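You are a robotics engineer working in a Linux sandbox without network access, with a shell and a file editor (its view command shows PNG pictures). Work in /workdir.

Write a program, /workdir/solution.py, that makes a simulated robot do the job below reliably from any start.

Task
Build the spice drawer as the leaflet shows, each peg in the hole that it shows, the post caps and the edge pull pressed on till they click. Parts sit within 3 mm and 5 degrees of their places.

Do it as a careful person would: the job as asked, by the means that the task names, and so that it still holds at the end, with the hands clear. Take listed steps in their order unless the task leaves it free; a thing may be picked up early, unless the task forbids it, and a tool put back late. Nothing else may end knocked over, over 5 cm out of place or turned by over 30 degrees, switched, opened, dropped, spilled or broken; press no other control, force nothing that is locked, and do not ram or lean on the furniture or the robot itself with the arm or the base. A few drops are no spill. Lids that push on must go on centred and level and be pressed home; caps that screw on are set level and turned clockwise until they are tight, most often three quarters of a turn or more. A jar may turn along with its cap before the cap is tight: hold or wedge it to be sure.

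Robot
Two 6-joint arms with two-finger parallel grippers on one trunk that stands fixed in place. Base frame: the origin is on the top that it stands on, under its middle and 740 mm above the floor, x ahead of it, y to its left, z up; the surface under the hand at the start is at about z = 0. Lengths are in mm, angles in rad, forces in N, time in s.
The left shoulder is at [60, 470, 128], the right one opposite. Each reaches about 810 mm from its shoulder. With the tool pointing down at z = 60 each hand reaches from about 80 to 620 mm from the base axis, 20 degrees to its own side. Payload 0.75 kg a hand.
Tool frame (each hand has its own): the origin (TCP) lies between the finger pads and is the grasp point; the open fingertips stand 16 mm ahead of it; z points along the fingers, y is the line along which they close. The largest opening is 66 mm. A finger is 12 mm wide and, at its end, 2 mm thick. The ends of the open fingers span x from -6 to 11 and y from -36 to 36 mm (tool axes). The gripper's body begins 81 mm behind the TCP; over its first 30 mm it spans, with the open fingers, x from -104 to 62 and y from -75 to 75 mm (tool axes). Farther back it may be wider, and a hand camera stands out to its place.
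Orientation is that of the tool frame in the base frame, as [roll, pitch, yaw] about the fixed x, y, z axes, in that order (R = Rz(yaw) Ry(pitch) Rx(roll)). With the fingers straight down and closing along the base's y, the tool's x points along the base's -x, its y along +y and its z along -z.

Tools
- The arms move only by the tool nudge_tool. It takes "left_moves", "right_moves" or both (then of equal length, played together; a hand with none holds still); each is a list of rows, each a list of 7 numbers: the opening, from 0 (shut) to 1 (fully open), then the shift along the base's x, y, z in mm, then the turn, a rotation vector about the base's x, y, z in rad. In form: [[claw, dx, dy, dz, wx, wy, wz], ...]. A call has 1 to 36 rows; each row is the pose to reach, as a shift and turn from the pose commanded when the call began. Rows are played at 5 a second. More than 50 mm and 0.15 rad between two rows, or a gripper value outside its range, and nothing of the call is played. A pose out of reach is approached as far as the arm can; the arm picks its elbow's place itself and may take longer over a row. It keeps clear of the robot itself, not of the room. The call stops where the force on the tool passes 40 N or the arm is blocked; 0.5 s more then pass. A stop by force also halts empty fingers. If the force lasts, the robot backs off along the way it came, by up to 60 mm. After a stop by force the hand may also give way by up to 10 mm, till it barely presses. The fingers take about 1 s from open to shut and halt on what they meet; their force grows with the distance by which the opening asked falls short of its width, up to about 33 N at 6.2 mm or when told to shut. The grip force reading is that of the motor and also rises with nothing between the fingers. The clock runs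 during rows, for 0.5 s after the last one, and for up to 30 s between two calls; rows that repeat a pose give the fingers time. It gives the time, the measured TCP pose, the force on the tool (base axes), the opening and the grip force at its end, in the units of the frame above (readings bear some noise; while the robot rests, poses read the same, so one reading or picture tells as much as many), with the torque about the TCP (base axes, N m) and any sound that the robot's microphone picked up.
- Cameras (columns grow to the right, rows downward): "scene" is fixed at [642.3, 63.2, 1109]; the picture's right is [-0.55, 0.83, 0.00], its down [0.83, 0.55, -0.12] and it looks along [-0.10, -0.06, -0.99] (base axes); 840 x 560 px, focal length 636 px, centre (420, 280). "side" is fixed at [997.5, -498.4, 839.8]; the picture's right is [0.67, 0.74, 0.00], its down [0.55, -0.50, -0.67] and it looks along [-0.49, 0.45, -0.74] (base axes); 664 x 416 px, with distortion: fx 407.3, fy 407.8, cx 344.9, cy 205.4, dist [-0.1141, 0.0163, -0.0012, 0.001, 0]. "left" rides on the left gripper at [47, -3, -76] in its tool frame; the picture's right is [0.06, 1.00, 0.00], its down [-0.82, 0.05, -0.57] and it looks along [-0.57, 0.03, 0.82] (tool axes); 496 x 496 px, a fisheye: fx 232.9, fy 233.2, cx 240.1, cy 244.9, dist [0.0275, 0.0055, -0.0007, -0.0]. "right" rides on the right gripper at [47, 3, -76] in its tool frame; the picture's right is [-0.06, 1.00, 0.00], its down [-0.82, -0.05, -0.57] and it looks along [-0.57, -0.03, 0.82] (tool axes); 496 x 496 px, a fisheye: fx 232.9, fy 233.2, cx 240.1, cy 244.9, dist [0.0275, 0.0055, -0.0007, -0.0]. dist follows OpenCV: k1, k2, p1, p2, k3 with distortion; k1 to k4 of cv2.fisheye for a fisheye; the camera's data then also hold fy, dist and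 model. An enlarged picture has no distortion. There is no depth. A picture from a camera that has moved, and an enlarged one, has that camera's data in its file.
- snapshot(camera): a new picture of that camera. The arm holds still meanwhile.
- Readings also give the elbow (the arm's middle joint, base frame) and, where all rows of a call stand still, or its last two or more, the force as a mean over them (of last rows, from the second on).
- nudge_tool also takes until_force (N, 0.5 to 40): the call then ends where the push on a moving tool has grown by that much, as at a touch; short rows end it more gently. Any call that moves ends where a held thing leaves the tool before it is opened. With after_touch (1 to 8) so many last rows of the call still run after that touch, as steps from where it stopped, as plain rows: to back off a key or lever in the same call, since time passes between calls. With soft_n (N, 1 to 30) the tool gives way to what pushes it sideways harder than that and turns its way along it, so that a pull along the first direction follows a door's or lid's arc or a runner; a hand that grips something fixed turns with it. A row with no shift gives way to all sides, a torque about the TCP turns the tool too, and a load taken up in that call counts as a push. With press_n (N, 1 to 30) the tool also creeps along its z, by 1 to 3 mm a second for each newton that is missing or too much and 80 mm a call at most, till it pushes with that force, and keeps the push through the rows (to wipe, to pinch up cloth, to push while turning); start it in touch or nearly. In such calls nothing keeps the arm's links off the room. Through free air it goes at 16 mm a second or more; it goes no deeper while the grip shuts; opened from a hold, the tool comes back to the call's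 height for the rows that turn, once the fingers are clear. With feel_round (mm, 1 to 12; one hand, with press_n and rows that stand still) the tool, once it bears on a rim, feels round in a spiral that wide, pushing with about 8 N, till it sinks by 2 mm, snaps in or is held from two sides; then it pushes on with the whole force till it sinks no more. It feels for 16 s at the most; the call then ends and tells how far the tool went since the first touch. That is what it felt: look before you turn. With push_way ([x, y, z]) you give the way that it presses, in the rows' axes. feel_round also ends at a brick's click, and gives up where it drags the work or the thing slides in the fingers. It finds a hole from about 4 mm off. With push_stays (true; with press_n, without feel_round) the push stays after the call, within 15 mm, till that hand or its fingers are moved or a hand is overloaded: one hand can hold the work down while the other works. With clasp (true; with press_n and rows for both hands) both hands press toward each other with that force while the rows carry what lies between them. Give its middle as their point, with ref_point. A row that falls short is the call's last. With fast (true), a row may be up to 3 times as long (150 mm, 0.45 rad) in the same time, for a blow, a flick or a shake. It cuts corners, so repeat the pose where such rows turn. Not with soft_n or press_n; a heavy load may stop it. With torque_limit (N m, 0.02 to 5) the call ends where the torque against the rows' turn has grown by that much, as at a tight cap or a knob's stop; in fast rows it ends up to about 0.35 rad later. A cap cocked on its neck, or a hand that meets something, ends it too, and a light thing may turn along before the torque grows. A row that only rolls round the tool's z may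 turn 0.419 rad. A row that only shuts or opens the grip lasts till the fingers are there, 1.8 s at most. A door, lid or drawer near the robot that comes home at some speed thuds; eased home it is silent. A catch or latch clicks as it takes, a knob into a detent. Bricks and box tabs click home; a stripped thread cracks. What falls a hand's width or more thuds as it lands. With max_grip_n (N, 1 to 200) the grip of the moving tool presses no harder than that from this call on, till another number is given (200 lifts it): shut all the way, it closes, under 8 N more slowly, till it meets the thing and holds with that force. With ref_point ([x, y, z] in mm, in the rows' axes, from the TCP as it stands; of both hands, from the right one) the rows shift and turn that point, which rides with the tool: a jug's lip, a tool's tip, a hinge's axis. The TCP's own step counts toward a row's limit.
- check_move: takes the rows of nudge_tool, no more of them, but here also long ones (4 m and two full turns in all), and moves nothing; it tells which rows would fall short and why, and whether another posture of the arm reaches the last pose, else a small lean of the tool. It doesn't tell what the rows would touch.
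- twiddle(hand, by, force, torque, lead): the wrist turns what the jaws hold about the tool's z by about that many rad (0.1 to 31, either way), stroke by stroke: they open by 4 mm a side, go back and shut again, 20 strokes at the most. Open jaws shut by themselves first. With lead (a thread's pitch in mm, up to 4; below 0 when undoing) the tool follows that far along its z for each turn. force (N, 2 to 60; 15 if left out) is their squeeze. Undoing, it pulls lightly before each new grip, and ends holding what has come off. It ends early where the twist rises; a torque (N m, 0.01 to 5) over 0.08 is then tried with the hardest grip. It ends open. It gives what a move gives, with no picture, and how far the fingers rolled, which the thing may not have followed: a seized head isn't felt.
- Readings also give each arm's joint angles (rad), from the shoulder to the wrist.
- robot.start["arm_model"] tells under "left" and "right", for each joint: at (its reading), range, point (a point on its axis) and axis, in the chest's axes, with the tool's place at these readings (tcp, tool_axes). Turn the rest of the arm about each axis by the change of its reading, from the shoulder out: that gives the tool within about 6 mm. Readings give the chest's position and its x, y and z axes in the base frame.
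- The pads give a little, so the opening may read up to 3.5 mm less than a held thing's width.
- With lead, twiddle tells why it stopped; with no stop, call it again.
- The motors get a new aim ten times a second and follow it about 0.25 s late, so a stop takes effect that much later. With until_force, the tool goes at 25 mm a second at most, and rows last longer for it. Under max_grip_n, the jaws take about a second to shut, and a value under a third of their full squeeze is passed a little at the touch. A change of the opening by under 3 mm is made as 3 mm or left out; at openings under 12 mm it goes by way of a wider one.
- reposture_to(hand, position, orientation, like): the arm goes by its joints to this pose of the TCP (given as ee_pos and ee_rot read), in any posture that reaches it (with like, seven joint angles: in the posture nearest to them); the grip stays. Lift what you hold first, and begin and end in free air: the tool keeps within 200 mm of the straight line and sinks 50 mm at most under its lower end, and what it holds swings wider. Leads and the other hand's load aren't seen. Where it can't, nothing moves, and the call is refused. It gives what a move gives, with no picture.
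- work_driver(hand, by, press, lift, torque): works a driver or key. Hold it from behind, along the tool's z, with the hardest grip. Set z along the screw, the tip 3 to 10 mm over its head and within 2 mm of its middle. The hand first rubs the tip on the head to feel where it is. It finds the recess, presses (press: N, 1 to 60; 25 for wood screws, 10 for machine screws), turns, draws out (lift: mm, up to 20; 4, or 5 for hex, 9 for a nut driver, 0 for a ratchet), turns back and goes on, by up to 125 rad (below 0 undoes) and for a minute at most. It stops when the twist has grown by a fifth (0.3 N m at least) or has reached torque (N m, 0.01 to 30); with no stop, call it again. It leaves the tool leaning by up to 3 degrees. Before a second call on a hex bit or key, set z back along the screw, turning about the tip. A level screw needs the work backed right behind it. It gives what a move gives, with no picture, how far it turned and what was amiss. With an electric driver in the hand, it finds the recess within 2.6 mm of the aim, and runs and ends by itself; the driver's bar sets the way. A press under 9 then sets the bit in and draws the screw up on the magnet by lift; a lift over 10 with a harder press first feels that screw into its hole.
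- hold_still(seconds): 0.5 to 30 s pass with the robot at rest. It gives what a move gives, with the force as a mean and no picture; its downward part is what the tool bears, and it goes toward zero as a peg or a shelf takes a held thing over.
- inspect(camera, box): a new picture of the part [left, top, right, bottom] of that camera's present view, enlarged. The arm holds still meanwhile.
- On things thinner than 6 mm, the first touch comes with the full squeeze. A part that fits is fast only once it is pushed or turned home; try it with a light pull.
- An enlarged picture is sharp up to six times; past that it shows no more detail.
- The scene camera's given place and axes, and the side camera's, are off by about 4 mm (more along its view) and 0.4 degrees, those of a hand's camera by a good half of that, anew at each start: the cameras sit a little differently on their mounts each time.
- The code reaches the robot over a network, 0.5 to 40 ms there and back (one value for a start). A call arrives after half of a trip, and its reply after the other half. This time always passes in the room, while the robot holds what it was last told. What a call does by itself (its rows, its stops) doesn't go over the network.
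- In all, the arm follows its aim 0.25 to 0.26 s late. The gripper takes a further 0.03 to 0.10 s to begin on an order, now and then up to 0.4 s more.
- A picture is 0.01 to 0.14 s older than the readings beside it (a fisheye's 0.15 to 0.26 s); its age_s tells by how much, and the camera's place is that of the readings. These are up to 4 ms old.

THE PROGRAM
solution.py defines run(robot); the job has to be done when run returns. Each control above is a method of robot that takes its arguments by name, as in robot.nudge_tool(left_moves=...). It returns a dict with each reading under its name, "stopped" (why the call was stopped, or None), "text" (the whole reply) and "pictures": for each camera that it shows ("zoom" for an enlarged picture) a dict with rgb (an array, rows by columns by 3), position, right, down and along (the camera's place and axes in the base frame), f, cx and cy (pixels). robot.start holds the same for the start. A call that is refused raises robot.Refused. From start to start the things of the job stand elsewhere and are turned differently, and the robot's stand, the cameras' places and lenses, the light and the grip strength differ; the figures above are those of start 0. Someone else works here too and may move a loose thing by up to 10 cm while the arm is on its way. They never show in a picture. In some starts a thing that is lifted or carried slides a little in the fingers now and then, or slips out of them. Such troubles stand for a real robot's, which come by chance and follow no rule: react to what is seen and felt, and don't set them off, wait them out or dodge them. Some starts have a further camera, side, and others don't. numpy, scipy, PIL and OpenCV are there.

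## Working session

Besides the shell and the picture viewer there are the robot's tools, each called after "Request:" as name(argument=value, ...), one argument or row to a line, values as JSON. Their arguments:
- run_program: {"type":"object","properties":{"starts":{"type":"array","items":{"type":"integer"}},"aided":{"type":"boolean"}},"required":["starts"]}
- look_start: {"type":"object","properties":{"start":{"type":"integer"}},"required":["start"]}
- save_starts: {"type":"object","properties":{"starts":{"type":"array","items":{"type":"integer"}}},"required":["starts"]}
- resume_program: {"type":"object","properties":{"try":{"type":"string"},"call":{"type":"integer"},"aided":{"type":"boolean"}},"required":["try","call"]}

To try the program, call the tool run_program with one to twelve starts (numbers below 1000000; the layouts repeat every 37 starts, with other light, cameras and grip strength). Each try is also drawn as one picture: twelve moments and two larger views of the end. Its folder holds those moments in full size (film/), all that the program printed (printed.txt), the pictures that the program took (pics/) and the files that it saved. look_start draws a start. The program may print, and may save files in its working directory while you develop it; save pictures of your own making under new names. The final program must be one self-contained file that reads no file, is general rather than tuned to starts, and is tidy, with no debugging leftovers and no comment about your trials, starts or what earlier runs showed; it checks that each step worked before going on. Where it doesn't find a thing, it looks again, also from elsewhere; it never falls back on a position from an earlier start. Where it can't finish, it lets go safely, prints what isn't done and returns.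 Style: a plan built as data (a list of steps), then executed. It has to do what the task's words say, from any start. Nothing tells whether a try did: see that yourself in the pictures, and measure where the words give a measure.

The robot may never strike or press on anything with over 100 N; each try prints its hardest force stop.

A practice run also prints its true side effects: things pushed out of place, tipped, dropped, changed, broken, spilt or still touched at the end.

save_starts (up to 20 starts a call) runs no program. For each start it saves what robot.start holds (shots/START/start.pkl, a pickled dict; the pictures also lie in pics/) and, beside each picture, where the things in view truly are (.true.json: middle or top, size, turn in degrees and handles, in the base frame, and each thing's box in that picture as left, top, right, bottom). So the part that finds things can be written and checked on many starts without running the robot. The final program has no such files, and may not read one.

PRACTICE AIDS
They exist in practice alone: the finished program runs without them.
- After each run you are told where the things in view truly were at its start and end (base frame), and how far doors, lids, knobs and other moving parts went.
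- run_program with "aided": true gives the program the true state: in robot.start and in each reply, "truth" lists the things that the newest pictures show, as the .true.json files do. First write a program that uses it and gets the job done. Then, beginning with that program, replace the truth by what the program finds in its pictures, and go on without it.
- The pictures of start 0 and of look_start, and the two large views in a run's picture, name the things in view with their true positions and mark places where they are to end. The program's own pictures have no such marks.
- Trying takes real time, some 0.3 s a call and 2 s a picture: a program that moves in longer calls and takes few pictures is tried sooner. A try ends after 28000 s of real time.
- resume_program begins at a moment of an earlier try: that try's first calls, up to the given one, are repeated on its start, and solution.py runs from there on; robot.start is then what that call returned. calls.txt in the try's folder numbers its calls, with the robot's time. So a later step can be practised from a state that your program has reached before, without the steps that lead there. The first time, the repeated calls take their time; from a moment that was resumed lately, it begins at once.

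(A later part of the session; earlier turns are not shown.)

View /workdir/v/a.jpg

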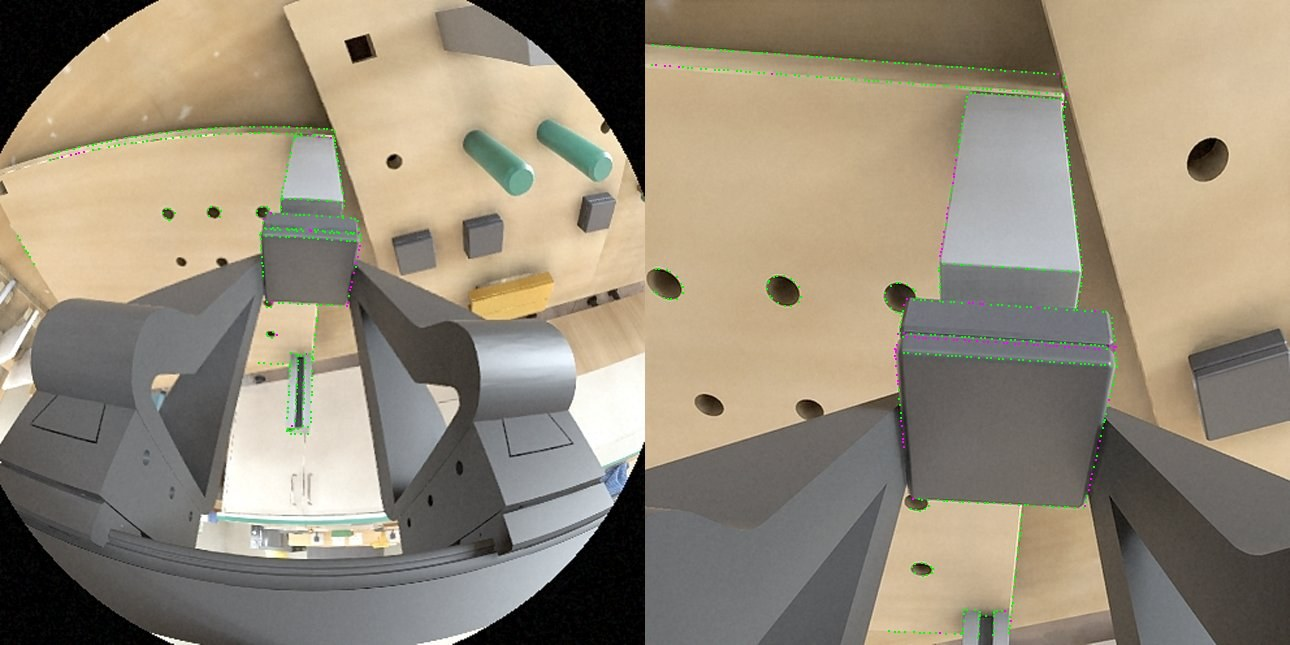

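```bash
cd /workdir && ls && wc -l src/*.py exp/*.py && cat bd.sh && ls runs | tail -20
```

```text
__pycache__
b.sh
bd.sh
be.sh
dev.py
dims.py
exp
last
mont.py
pics
py
rp.py
runs
shots
solution.py
src
src_027
start0
v
   230 src/arm.py
    97 src/cam.py
   133 src/carry.py
   178 src/cell.py
    73 src/devhooks.py
   118 src/find.py
   215 src/fit.py
   162 src/geo.py
   107 src/kinds.py
   142 src/plan.py
   206 src/shapes.py
   161 src/survey.py
   243 src/work.py
    82 exp/base.py
    14 exp/drag.py
    21 exp/e1.py
    14 exp/e2.py
    19 exp/e3.py
    20 exp/e4.py
    27 exp/e5.py
    23 exp/e6.py
    30 exp/e7.py
    34 exp/e8.py
    20 exp/e9.py
    17 exp/f1.py
    20 exp/f2.py
    12 exp/p1.py
    20 exp/run.py
    20 exp/run2.py
     9 exp/s1.py
  2467 total
#!/bin/bash
# dev build: bd.sh RUNFILE [RESUME_PKL] [LAST]
cd /workdir; { cat src/{geo,cam,shapes,fit,find,kinds,plan,arm,cell,survey,carry,work,devhooks}.py; echo "RESUME='$2'; LAST=${3:-99}"; cat exp/$1.py; } > solution.py; python3 -m py_compile solution.py
020_start0
021_start0
021_start5
022_start0
022_start13
022_start5
023_start0
024_start0
025_start0
026_start0
027_start1
027_start2
028_start2
029_start38
029_start39
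029_start40
029_start41
030_start39
030_start40
030_start41
```

```bash
cd /workdir && cat src/work.py
```

```text
# ---------------------------------------------------------------- fitting the parts

SINK = 6.0


@dataclass
class Step:
    """One part to fit: its place on the drawer bottom, the heights over it at which it may catch, and how it goes in.
    It is let go drop mm over its place; a part with a crown is then pressed there till it clicks."""
    kind: Kind
    place: np.ndarray
    how: object
    ledges: tuple
    drop: float = 0.0
    crown: tuple = None

    @property
    def rise(self):
        return self.ledges[0] + 14 - self.drop


class Fitting:
    """An arm with a part, over the place where the part belongs. Offsets are poses of the part in the frame of that place."""

    def __init__(self, cell, arm, step):
        self.cell, self.arm, self.step, self.part = cell, arm, step, arm.load
        places = step.place @ step.kind.turns
        tools = shifted(cell.board.T @ places, UP * step.drop) @ inv(self.part.local)
        cost = access_cost(arm.hand, tools, arm.load_width, step.rise, RELEASE_SPREAD, cell.obstacles())
        self.place = places[np.argmin(np.minimum(cost, 50 + np.minimum(reach_cost(arm.hand, tools, 0), 50)))]
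        cell.travel_near(arm, [self.tool(at(0, 0, step.ledges[0] + extra)) for extra in (45, 32, 20, 14)])

    @property
    def goal(self):
        return self.cell.board.T @ self.place

    @property
    def offset(self):
        return inv(self.goal) @ self.part.T

    def tool(self, offset):
        return self.goal @ offset @ inv(self.part.local)

    def where(self, point):
        """How far a point of the part is from where it belongs."""
        return apply(self.offset, point) - point

    def look(self, nose, search=SLID):
        points = np.vstack([around(apply(T, nose), 22) for T in (self.part.T, self.goal @ at(0, 0, self.step.ledges[0]))])
        look_at_load(self.cell, self.arm, [self.cell.board] + [t for t in self.cell.things if t.fitted], None, points, search)
        state(self, 'look', nose)  #dev

    def bear(self, offsets, point, force=None, speed=2.0):
        """Goes through the offsets, pressing down at a point of the part: lightly, unless a force is given."""
        point = apply(self.part.local, point)
        if not self.arm.bear([self.tool(o) for o in offsets], SINK * self.arm.stiffness(point) if force is None else force, point, speed):
            raise Trouble(f"the {self.part.kind.name} met with too much force")
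        check_hold(self.arm)

    def rub(self, nose, offset, strokes):
        """Sets the nose down as in offset, and runs through the strokes till it sinks in."""
        ledge = (apply(offset, nose) - nose)[2]
        for stroke in [[SAME]] + strokes:
            self.bear([move @ offset for move in stroke], nose)
            state(self, 'rub', nose)  #dev
            if self.where(nose)[2] < ledge - SINK / 2:
                return
        raise Trouble(f"the {self.part.kind.name} didn't find its way in")

    def let_go(self):
        arm, part = self.arm, self.part
        arm.relax()
        part.put(self.goal, self.cell.board)
        arm.load, part.fitted = None, True
        arm.grip(arm.load_width + RELEASE_SPREAD, rows=2)
        arm.go(arm.T @ at(0, 0, -STAND_OFF), speed=7)


def state(job, tag, nose=(0, 0, 0)):  #dev
    log('  ', tag, job.where(nose), 'tilt', vec(job.offset)[3:], 'F', np.array(job.arm.reading('wrist_force')), 'call', CALLS[0])  #dev


def push_in(job):
    """Pegs, posts and caps: lowers the part on to its seat, and rubs it round till it sinks in."""
    arm, ledge = job.arm, job.step.ledges[0]
    nose = np.array([0, 0, -ledge])
    arm.go(job.tool(at(0, 0, ledge + 14)), speed=8)
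    job.look(nose)
    arm.go(job.tool(at(0, 0, ledge + 3)), speed=3)
    state(job, 'near', nose)  #dev
    ring = np.exp(1j * np.linspace(0, 2 * np.pi, 13))
    job.rub(nose, at(0, 0, ledge), [[at(radius * p.real, radius * p.imag) for p in ring] + [SAME] for radius in (1.5, 3, 4.5, 6, 8)])
    seat = at(*job.where(nose)[:2])
    job.bear([seat], nose, 6.0)
    state(job, 'home', nose)  #dev


def slide_in(job):
    """Panels and the pull: at each ledge, works first one end in and then the other, and lowers the part home."""
    arm, ledges = job.arm, job.step.ledges
    first, second = sorted(job.part.kind.noses, key=lambda nose: -unit(apply(inv(arm.camera) @ job.part.T, nose))[2])
    along = unit(first - second)
    across = np.cross(UP, along)

    def slanted(height, other_height, shift):
        return shifted(turned_about(SAME, first, across * (other_height - height) / norm(first - second)), UP * height + along * shift)

    def sweeps(nose, pivot, shifts):
        def move(aside, shift):
            swung = turned_about(SAME, pivot, np.cross(nose - pivot, across) * aside / norm(nose - pivot) ** 2)
            return shifted(swung if nose is second else pose(across * aside), along * shift)
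        return [[move(side * width, shift), move(0, shift)] for width, shift in zip((2.5, 4, 6, 8, 9), shifts) for side in (1, -1)]

    arm.go(job.tool(slanted(ledges[0] + 12, ledges[0] + 22, -2)), speed=8)
    job.look(first)
    for ledge in ledges:
        job.bear([slanted(ledge + 3, ledge + 13, -2)], first, 0.0, speed=3)
        state(job, 'near', first)  #dev
        job.rub(first, slanted(ledge, ledge + 10, -2), sweeps(first, second, (0, 0, -1, 1, -2)))
        job.bear([slanted(ledge - 6, ledge + 4, -2), slanted(ledge - 6, ledge + 3, 2.5)], first, 0.0)
        job.look(first)  #dev
        state(job, 'near2', second)  #dev
        job.rub(second, slanted(ledge - 6, ledge, 2.5), sweeps(second, first, (0, 0, 1.5, -1.5, 3)))
        job.bear([slanted(ledge - 9, ledge - 8, 1)], first, 0.0)
        job.look(first)  #dev
    middle = apply(inv(job.part.local), (0, 0, 0))
    job.bear([at(0, 0, job.step.drop)], middle, 0.0 if job.step.drop else 4.0, speed=4)
    state(job, 'home', first)  #dev
    job.look(first)  #dev


def pokes(point):
    """Poses in which shut fingers touch a point from above, with the fingertip that does, and a cost for their lean."""
    heading, pitch, roll = (a.ravel() for a in np.meshgrid(np.arange(-180, 180, 15) * DEG, np.arange(0, 1.25, 0.1), (0, np.pi)))
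    tools = tool_pose(np.zeros(3), heading, pitch) @ rot_z(roll)
    tips = np.c_[-5 * np.sign(tools[:, 2, 0]) * (pitch > 0), 0 * pitch, 16 + 0 * pitch]
    return shifted(tools, point - np.einsum("nij,nj->ni", tools[:, :3, :3], tips)), tips, 2 * pitch ** 2 + roll / 10


def press(cell, step, part):
    """Presses a part down at its crown with shut fingers, harder and harder, till it clicks."""
    crown = apply(part.T, step.crown)
    tools, tips, lean = pokes(crown)
    costs = {hand: access_cost(hand, shifted(tools, UP * 12), 0, 20, 0, cell.obstacles()) + lean for hand in SIDE}
    hand = min(SIDE, key=lambda h: costs[h].min())
    arm, T, tip = cell.arms[hand], tools[costs[hand].argmin()], tips[costs[hand].argmin()]
    log(' press', hand, costs[hand].min(), lean[costs[hand].argmin()])  #dev
    cell.park(cell.arms[OTHER[hand]])
    arm.grip(0)
    cell.travel_near(arm, [shifted(T, UP * height) for height in (45, 30, 20)])
    bodies = cell.from_hand(arm, {part: (2, 2, 3, 3, 3, 3)}, [cell.board] + [t for t in cell.things if t.fitted], around(crown, 30))
    cell.believe(bodies, [], arm)
    arm.go(shifted(T, UP * 10), speed=6)
    for force in (5, 10, 15, 20, 25, 30, 35):
        ran = arm.bear([T], force, tip)
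        log('   press', force, ran, apply(inv(part.T) @ arm.T, tip) - step.crown, np.array(arm.reading('wrist_force')), 'click' in arm.said)  #dev
        if "click" in arm.said or not ran:
            break
    arm.relax()
    arm.go(shifted(T, UP * 30), speed=6)
    cell.from_hand(arm, {part: (2, 2, 3, 3, 3, 3)}, [cell.board] + [t for t in cell.things if t.fitted], around(crown, 30))  #dev
    cell.park(arm)


def best_stance(cell, done, ahead):
    """The pose, near its present one, in which the drawer leaves the steps ahead best within reach."""
    start = cell.board.T
    poses = np.array([pose((x, y, 0)) @ start @ rot_z(degrees * DEG) for x in (0, -10, -20, -30) for y in range(-24, 25, 12) for degrees in range(-24, 25, 3)])
    others = Blocks.joined([t.kind.shape.blocks.at(t.T) for t in cell.things if t is not cell.board and not t.fitted])
    room = np.min([BOTTOM.blocks.at(np.array([blend(start, T, s) for T in poses])).clearance(others) for s in (0.5, 1)], 0)
    cost = 2 * ramp(room, 10, 4) + 100 * (room < 3) + np.array([gap(start, T)[0] / 40 + gap(start, T)[1] for T in poses])
    built = [BOTTOM.blocks] + [step.kind.shape.blocks.at(step.place) for step in done]
    for step in ahead:
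        G, width, weakness = step.kind.grips
        tools = (shifted(step.place, UP * step.drop) @ step.kind.turns[:, None] @ G).reshape(-1, 4, 4)
        width, weakness = np.tile(width, len(step.kind.turns)), np.tile(weakness + step.kind.blindness(), len(step.kind.turns))
        some = cell.random.permutation(np.flatnonzero((tools[:, 2, 2] < 0) & (weakness < 4)))[:500]
        grips = Grips("", tools[some], width[some], weakness[some] + tightness(tools[some], width[some], RELEASE_SPREAD, Blocks.joined(built))).sample(120)
        least = np.min([(reach_cost(hand, poses[:, None] @ grips.G, step.rise) + grips.cost).min(1) for hand in SIDE], 0)
        cost += np.minimum(least, 10) ** 2 / 4
        built.append(step.kind.shape.blocks.at(step.place))
    log('  stance', vec(inv(start) @ poses[cost.argmin()]), cost.min(), room[cost.argmin()])  #dev
    return poses[cost.argmin()]


def hook(cell, arm, goal):
    """Sets a corner of the shut fingers into the back socket on the arm's side; gives the tool's pose on the board and that fingertip."""
    board, socket = cell.board, np.array([-108, 128 * SIDE[arm.hand], 0])
    tools, tips, lean = pokes(apply(board.T, socket))
    cost = access_cost(arm.hand, shifted(tools, UP * 8), 0, 30, 0, cell.obstacles()) + reach_cost(arm.hand, goal @ inv(board.T) @ tools, 30)
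    best = np.argmin(cost + np.abs(lean - 0.6) + 0.3 * np.abs(np.sin(2 * np.arctan2(*(inv(board.T) @ tools)[:, :2, 1].T))))
    hold, tip = inv(board.T) @ tools[best], tips[best]
    log(' hook', arm.hand, cost[best], lean[best], tip)  #dev
    arm.grip(0)
    cell.travel(arm, board.T @ shifted(hold, UP * 35))
    arm.go(board.T @ shifted(hold, UP * 15), speed=8)
    cell.believe(cell.from_hand(arm, {}, [board] + [t for t in cell.things if t.fitted], around(apply(board.T, socket), 40)), [], arm)
    arm.go(board.T @ shifted(hold, UP * 3), speed=4)
    for aside in (0, 3, 3j, -3, -3j, 6, 6j, -6, -6j):
        arm.bear([board.T @ shifted(hold, (aside.real, aside.imag, -4))], 1.5, tip)
        log('  touch', apply(inv(board.T) @ arm.T, tip) - socket, np.array(arm.reading('wrist_force')))  #dev
        if apply(inv(board.T) @ arm.T, tip)[2] < -2:
            return shifted(inv(board.T) @ arm.T, -2 * UP), tip
    raise Trouble("the fingertips didn't find the socket")


def slide_drawer(cell, goal):
    """Hooks a hand into each back socket and slides the drawer bottom to a new pose."""
    board = cell.board
    holds = {arm: hook(cell, arm, goal) for arm in cell.arms.values()}
    meant, aim = board.T, goal
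    for _ in range(4):
        way = np.array([blend(meant, aim, s) for s in np.linspace(0, 1, int(gap(meant, aim)[1] / DEG + gap(meant, aim)[0] / 4) + 5)[1:]] + [aim])
        in_step({arm: arm.joints_for(way @ hold) for arm, (hold, _) in holds.items()})
        now, meant_to = (np.array([apply(arm.T if T is None else T @ hold, tip) for arm, (hold, tip) in holds.items()]) for T in (None, aim))
        board.put(shifted(aim @ rot_z(np.cross(unit(meant_to[0] - meant_to[1]), unit(now[0] - now[1]))[2]), (now - meant_to).mean(0) * (1, 1, 0)))
        log('  slid', vec(inv(goal) @ board.T), now[:, 2], [np.array(arm.reading('wrist_force')) for arm in holds])  #dev
        if gap(board.T, goal)[0] < 5 and gap(board.T, goal)[1] < 2 * DEG:
            break
        meant, aim = aim, aim @ inv(board.T) @ goal
    for arm in holds:
        arm.relax()
    for arm in holds:
        arm.go(shifted(arm.T, UP * 40), speed=8)
    cell.park()
    cell.believe(cell.from_above({board: ON_A_TOP}, search=offset_grid((12, 1.5), (12, 1.5), 0, 0, 0, (8, 0.7))), [board])
    log('  slid', vec(inv(goal) @ board.T))  #dev


def plan(holes):
    corners = [at(-108, 128, 0, 180), at(-108, -128, 0, -90), at(108, 128, 0, 90), at(108, -128, 0, 0)]
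    return ([Step(PEG_KIND, at(x, y), push_in, (12,)) for x, y in holes]
            + [Step(POST_KIND, corner, push_in, (14,)) for corner in corners]
            + [Step(RIBBED_KIND, at(0, -128), slide_in, (80,)),
               Step(PLAIN_KIND, at(0, 128), slide_in, (80,)),
               Step(FRONT_KIND, at(108, 0, 0, 90), slide_in, (80,)),
               Step(BACK_KIND, at(-108, 0, 0, -90), slide_in, (80,)),
               Step(LONG_KIND, at(-2.5, 0, 0, 180), slide_in, (70, 52), drop=10)]
            + [Step(SHORT_KIND, at(x, -64, 0, 90), slide_in, (70, 53), drop=10) for x in (-35, 35)]
            + [Step(CAP_KIND, shifted(corner, UP * POST_HEIGHT), push_in, (8,), crown=(0, 0, 4)) for corner in corners]
            + [Step(PULL_KIND, at(108, 0, NOTCH_HEIGHT), slide_in, (10,), crown=(0, 0, 2.6))])
```

```bash
cd /workdir && cat src/arm.py src/geo.py
```

```text
# ---------------------------------------------------------------- the arms

class Trouble(Exception):
    """A move or a check that didn't come out as it should."""


class Link:
    """The robot's controls, with the latest readings."""

    def __init__(self, robot):
        self.robot, self.now = robot, dict(robot.start)
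        self.lenses = {camera: View(picture) for camera, picture in robot.start["pictures"].items()}

    def call(self, name, **arguments):
        try:
            reply = getattr(self.robot, name)(**arguments)
        except self.robot.Refused as refusal:
            raise Trouble(f"{name} was refused: {refusal}") from None
        self.now.update(reply)
        called(name, arguments, reply)  #dev
        return reply

    def picture(self, camera):
        return View(self.call("snapshot", camera=camera)["pictures"][camera])

    def close_up(self, camera, T, points, most=6.0):
        """An enlarged picture of the points, from the camera at T."""
        frame = self.lenses[camera].box_round(T, points, most)
        return View(self.call("inspect", camera=camera, box=[int(round(b)) for b in frame])["pictures"]["zoom"])


class Arm:
    """One arm. Poses given to it are true ones: it learns how its readings err, and allows for its joints' sag and friction."""

    ERROR_SPREAD = np.r_[np.array([1.5, 1.0, 1.0, 3, 3, 4]) * DEG, 10, 10, 3, 0.4, 0.4, 0.6, np.full(3, 0.25 * DEG)]
    # In mrad: a joint's sag and friction, as a constant and for each metre of the hand's lever about it.
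    SAG = np.array([[0, -6.6, 0, 0, 0, 0], [0, 55.6, 31.1, 132, 95, 0]])
    FRICTION = np.array([[5.2, 0, 7.8, 1.5, 1.4, 4.2], [0, 26.5, 0, 0, 0, 0]])
    STIFFNESS = np.array([43.0, 265.0, 227.0, 78.0, 37.0, 10.0]) * 1e3

    def __init__(self, link, hand):
        self.link, self.hand = link, hand
        self.mount = inv(self.read_pose()) @ link.lenses[hand].T
        self.error, self.sightings, self.bias = np.zeros(15), [], SAME
        self.aim, self.meant, self.aim_known = self.read_joints(), self.read_joints(), False
        self.trim, self.lead, self.push, self.claw = np.zeros(6), np.zeros(6), np.zeros(6), 1.0
        self.load, self.load_width, self.said = None, 0.0, ""

    def reading(self, name):
        return self.link.now[f"{self.hand}_{name}"]

    def read_pose(self):
        return pose(self.reading("ee_pos"), Rotation.from_euler("xyz", self.reading("ee_rot")).as_matrix())

    def read_joints(self):
        return joints(self.hand, self.read_pose())

    @property
    def width(self):
        return self.reading("width")

    def modelled(self, read, error):
        return shifted(forward(self.hand, read + error[:6]), error[6:9])

    @property
    def T(self):
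        """Where the tool truly is."""
        return self.bias @ self.modelled(self.read_joints(), self.error)

    @property
    def camera_in_tool(self):
        return self.mount @ small_pose(self.error[9:])

    @property
    def camera(self):
        return self.T @ self.camera_in_tool

    def joints_for(self, T):
        """What the joints read with the tool truly at T."""
        return joints(self.hand, shifted(inv(self.bias) @ T, -self.error[6:9])) - self.error[:6]

    def learn(self, camera, spread):
        """Takes in where the camera was seen to be, and fits the errors of the readings anew."""
        floor = np.diag(np.r_[0.5, 0.5, 0.5, np.full(3, 0.12 * DEG)] ** 2)
        self.sightings.append((self.read_joints(), inv(camera), np.linalg.cholesky(np.linalg.inv(spread + floor)).T))
        read, back, weight = (np.array(column) for column in zip(*self.sightings))

        def misses(error):
            D = back @ self.modelled(read, error) @ self.mount @ small_pose(error[9:])
            return np.einsum("nij,nj->ni", weight, np.c_[D[:, :3, 3], turn_vector(D[:, :3, :3])])

        for _ in range(2):
            r = misses(self.error)
            J = np.stack([(misses(self.error + d) - r) * 1e3 for d in np.diag(self.ERROR_SPREAD * 1e-3)], -1)
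            w = 1 / (1 + (r ** 2).sum(1) / 20) if len(r) > 4 else np.ones(len(r))
            H = np.einsum("n,nij,nik->jk", w, J, J) + np.eye(15)
            g = np.einsum("n,nij,ni->j", w, J, r) + self.error / self.ERROR_SPREAD
            self.error = self.error - np.linalg.solve(H, g) * self.ERROR_SPREAD

    def correct(self, camera):
        """Makes up, for moves nearby, what is left between the model and where the camera was seen to be."""
        self.bias = squared_up(camera @ inv(self.modelled(self.read_joints(), self.error) @ self.camera_in_tool))

    def levers(self, q, force, point):
        """The torque in each joint of a force at a point of the tool."""
        return np.r_[force, np.cross(forward(self.hand, q)[:3, :3] @ point, force)] @ jacobian(self.hand, q)

    def slack(self, q):
        """How far weight pulls each joint past its aim, and how far friction lets it stand off from there."""
        lever = self.levers(q, -UP, (0, 0, -130)) / 1000
        sag = (self.SAG[0] + self.SAG[1] * lever) / 1000 + self.trim
        if self.load:
            shape = self.load.kind.shape
            sag += self.levers(q, -UP * shape.weight, apply(self.load.local, shape.middle)) / self.STIFFNESS
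        return sag, (self.FRICTION[0] + self.FRICTION[1] * np.abs(lever)) / 1000

    def rows(self, aims):
        start, poses = forward(self.hand, self.aim), forward(self.hand, np.array(aims))
        return np.c_[np.full(len(poses), self.claw), poses[:, :3, 3] - start[:3, 3], turn_vector(poses[:, :3, :3] @ start[:3, :3].T)].tolist()

    def lose_aim(self):
        """After a stop the robot takes the place where the arm stands for its aim."""
        self.aim, self.push, self.aim_known = self.read_joints(), np.zeros(6), False
        self.stand()

    def renew_aim(self):
        """In free air, gives the arm an aim that is known again."""
        if not self.aim_known:
            aim = self.read_joints() - self.slack(self.read_joints())[0]
            T = forward(self.hand, aim)
            self.link.call("reposture_to", hand=self.hand, position=T[:3, 3].tolist(),
                           orientation=Rotation.from_matrix(T[:3, :3]).as_euler("xyz").tolist())
            self.aim, self.aim_known = aim, True
            self.stand()

    def play(self, aims, **options):
        """Sends joint aims, a row for each and more where they lie far apart; says whether they were played to the end."""
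        steps, self.said = [], ""
        for last, aim in zip([self.aim] + list(aims), aims):
            distance, angle = gap(forward(self.hand, last), forward(self.hand, aim))
            steps += list(np.linspace(last, aim, int(max(distance / 42, angle / 0.13)) + 2)[1:])
        for first in range(0, len(steps), 36):
            reply = self.link.call("nudge_tool", **{self.hand + "_moves": self.rows(steps[first:first + 36])}, **options)
            self.said += reply["text"]
            if reply["stopped"]:
                self.lose_aim()
                return False
            self.aim = steps[first:first + 36][-1]
        return True

    def aims_along(self, path, push=0.0):
        """Aims that lead each joint along the path by as much as friction holds it back, and by push, eased in."""
        aims, before = [], self.push
        for i, q in enumerate(path):
            sag, friction = self.slack(q)
            self.push = before + (push - before) * min(1, (i + 1) / min(4, len(path)))
            self.lead = np.clip(self.lead + 4 * (q - self.meant), -friction, friction)
            self.meant = q
            aims.append(np.clip(q + self.lead + self.push - sag, JOINT_LOW, JOINT_HIGH))
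        return aims

    def line(self, poses, speed):
        """Joint angles, a row apart, along straight lines from where the arm is meant to be through the poses."""
        way = [self.bias @ self.modelled(self.meant, self.error)]
        for goal in poses:
            start = way[-1]
            distance, angle = gap(start, goal)
            count = int(max(1, np.ceil(distance / speed), np.ceil(angle / min(0.12, speed / 150))))
            way += [blend(start, goal, (i + 1) / count) for i in range(count)]
        return self.joints_for(np.array(way[1:]))

    def glide(self, path):
        """Follows joint angles through free air, and trims the sag by where the arm comes to rest."""
        aims = self.aims_along(path)
        if not self.play(aims + aims[-1:]):
            raise Trouble(f"the {self.hand} arm met something")
        miss = self.read_joints() - self.meant
        missed(self, miss)  #dev
        self.trim = 0.9 * self.trim + 0.2 * np.clip(miss, -0.01, 0.01)
        self.stand()

    def stand(self):
        """Takes the place where the arm stands for the one that is meant."""
        self.meant = self.read_joints()
        sag, friction = self.slack(self.meant)
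        self.lead = np.clip(self.aim - self.push + sag - self.meant, -friction, friction)

    def go(self, *poses, speed=25.0):
        self.glide(self.line(poses, speed))

    def swing(self, *postures):
        """Goes through the joint angles, straight in joint space and easing at each."""
        path = [self.meant]
        for q in postures:
            count = int(np.abs((q - path[-1]) * [1, 1, 0.8, 0.6, 0.6, 0.6]).max() / 0.06) + 3
            path += list(path[-1] + (q - path[-1]) * (1 - np.cos(np.linspace(0, np.pi, count + 1)[1:, None])) / 2)
        self.glide(path[1:])

    def bear(self, poses, force, point, speed=3.0):
        """Goes through poses with a point of the tool pressing down by a force; says whether it ran to the end."""
        path = list(self.line(poses, speed))
        return self.play(self.aims_along(path + path[-1:] * max(1, 4 - len(path)), self.levers(path[-1], -UP * force, point) / self.STIFFNESS))

    def stiffness(self, point):
        """The force at a point of the tool for each mm that it gives upward."""
        return 1 / (self.levers(self.meant, UP, point) ** 2 / self.STIFFNESS).sum()

    def relax(self):
        """Takes the strain off the arm where it stands."""
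        self.stand()
        self.lead = np.zeros(6)
        self.play(self.aims_along([self.meant] * 3))

    def grip(self, width, rows=1):
        self.claw = min(1.0, width / 66)
        self.play([self.aim] * rows)


def in_step(paths):
    """Has both arms follow their joint angles together, each pressing as before."""
    aims = {arm: arm.aims_along(path, arm.push) for arm, path in paths.items()}
    reply = next(iter(paths)).link.call("nudge_tool", **{arm.hand + "_moves": arm.rows(aims[arm]) for arm in paths})
    for arm in paths:
        arm.aim = aims[arm][-1]
        if reply["stopped"]:
            arm.lose_aim()
    if reply["stopped"]:
        raise Trouble("the arms met something")
import itertools
import re
from dataclasses import dataclass

import cv2
import numpy as np
from scipy.spatial.transform import Rotation

# ---------------------------------------------------------------- poses (4 x 4 matrices; most helpers also take stacks)

UP = np.array([0.0, 0.0, 1.0])
DEG = np.pi / 180
SAME = np.eye(4)


def norm(v):
    return np.linalg.norm(v, axis=-1)


def unit(v):
    return np.asarray(v, float) / max(norm(v), 1e-9)


def ramp(value, low, high):
    return np.clip((value - low) / (high - low), 0, 1)


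def turn(vector):
    return cv2.Rodrigues(np.asarray(vector, float))[0]


def turn_vector(R):
    return Rotation.from_matrix(R).as_rotvec()


def pose(p=(0, 0, 0), R=np.eye(3)):
    T = np.zeros(np.broadcast_shapes(np.shape(p)[:-1], np.shape(R)[:-2]) + (4, 4))
    T[..., :3, :3], T[..., :3, 3], T[..., 3, 3] = R, p, 1
    return T


def about(axis, angle):
    i, j = (axis + 1) % 3, (axis + 2) % 3
    T = np.tile(SAME, np.shape(angle) + (1, 1))
    T[..., i, i] = T[..., j, j] = np.cos(angle)
    T[..., j, i], T[..., i, j] = np.sin(angle), -np.sin(angle)
    return T


def rot_x(angle):
    return about(0, angle)


def rot_y(angle):
    return about(1, angle)


def rot_z(angle):
    return about(2, angle)


def at(x, y, z=0.0, degrees=0.0):
    return pose((x, y, z)) @ rot_z(degrees * DEG)


def inv(T):
    R = np.swapaxes(T[..., :3, :3], -1, -2)
    return pose(-(R @ T[..., :3, 3:])[..., 0], R)


def squared_up(T):
    u, _, vt = np.linalg.svd(T[:3, :3])
    return pose(T[:3, 3], u @ vt)


def apply(T, points):
    return np.asarray(points, float) @ T[:3, :3].T + T[:3, 3]


def shifted(T, d):
    return pose(T[..., :3, 3] + d, T[..., :3, :3])


def turned_about(T, point, vector):
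    return pose(point) @ pose(R=turn(vector)) @ pose(-np.asarray(point)) @ T


def small_pose(d):
    return pose(d[:3], turn(d[3:]))


def as_vector(T):
    return np.r_[T[:3, 3], turn_vector(T[:3, :3])]


def yaw_of(T):
    return np.arctan2(T[1, 0], T[0, 0])


def gap(A, B):
    """Distance and angle between two poses."""
    return norm(A[:3, 3] - B[:3, 3]), norm(turn_vector(A[:3, :3].T @ B[:3, :3]))


def blend(A, B, s):
    w = turn_vector(B[:3, :3] @ A[:3, :3].T)
    return pose(A[:3, 3] + s * (B[:3, 3] - A[:3, 3]), turn(s * w) @ A[:3, :3])


def tool_pose(point, heading, pitch):
    """The tool at a point, leaning from straight down by pitch so that it points along heading."""
    return pose(point) @ rot_z(heading) @ rot_y(np.pi - np.asarray(pitch))


# ---------------------------------------------------------------- arm kinematics

SIDE = {"left": 1, "right": -1}
SHOULDER = {hand: np.array([60.0, 470.0 * side, 128.0]) for hand, side in SIDE.items()}
UPPER_ARM, FOREARM, HAND_LENGTH, ELBOW_SET = np.hypot(300, 59.55), 300.0, 199.7, np.arctan2(59.55, 300)
JOINT_LOW = np.array([-3.0, -1.75, 0.25, -3.0, 0.05, -3.0])
JOINT_HIGH = np.array([3.0, 1.2, 3.05, 3.0, 2.15, 3.0])


def arm_frames(hand, q):
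    """The frames of the six joints; the last is that of the tool."""
    waist = pose(SHOULDER[hand]) @ rot_z(q[..., 0])
    upper = waist @ rot_y(q[..., 1] + ELBOW_SET)
    elbow = upper @ at(0, 0, UPPER_ARM) @ rot_y(q[..., 2] - ELBOW_SET)
    fore = elbow @ at(0, 0, FOREARM) @ rot_z(q[..., 3])
    wrist = fore @ rot_y(q[..., 4])
    return waist, upper, elbow, fore, wrist, wrist @ at(0, 0, HAND_LENGTH) @ rot_z(q[..., 5])


def forward(hand, q):
    return arm_frames(hand, q)[-1]


def joints(hand, T):
    """Joint angles for a tool pose, with the wrist bent downward; a pose too far away gives the straight arm."""
    d = T[..., :3, 3] - HAND_LENGTH * T[..., :3, 2] - SHOULDER[hand]
    waist = np.arctan2(d[..., 1], d[..., 0])
    bend = np.arccos(np.clip((norm(d) ** 2 - UPPER_ARM ** 2 - FOREARM ** 2) / (2 * UPPER_ARM * FOREARM), -1, 1))
    upper = np.arctan2(norm(d[..., :2]), d[..., 2]) - np.arctan2(FOREARM * np.sin(bend), UPPER_ARM + FOREARM * np.cos(bend))
    W = rot_y(-upper - bend) @ rot_z(-waist) @ T
    return np.stack([waist, upper - ELBOW_SET, bend + ELBOW_SET, np.arctan2(W[..., 1, 2], W[..., 0, 2]),
                     np.arccos(np.clip(W[..., 2, 2], -1, 1)), np.arctan2(W[..., 2, 1], -W[..., 2, 0])], -1)


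def awkwardness(q):
    """Grows as a posture nears the straight arm, the straight wrist or a joint's stop; infinite where it is of no use."""
    room = np.stack([q[..., 2] - 0.6, 2.95 - q[..., 2], 1.15 - q[..., 1], q[..., 1] + 1.5, q[..., 4] - 0.3, 2.07 - q[..., 4],
                     (2.4 - np.abs(q[..., 3])) / 3, 2.9 - np.abs(q[..., 5]), 1.9 - np.abs(q[..., 0])], -1)
    cost = (ramp(room, np.array([0.5, 0.3, 0.2, 0.3, 0.5, 0.2, 0.5, 0.3, 0.3]), 0) ** 2 * [4, 2, 1, 1, 2, 1, 2, 1, 1]).sum(-1)
    return np.where(room.min(-1) > 0, cost, np.inf)


def jacobian(hand, q):
    """Shift and turn of the tool, in base axes, for each joint."""
    frames = arm_frames(hand, q)
    tip = frames[-1][:3, 3]
    axes = [F[:3, k] for F, k in zip(frames, (2, 1, 1, 2, 1, 2))]
    return np.array([np.r_[np.cross(a, tip - F[:3, 3]), a] for a, F in zip(axes, frames)]).T
```

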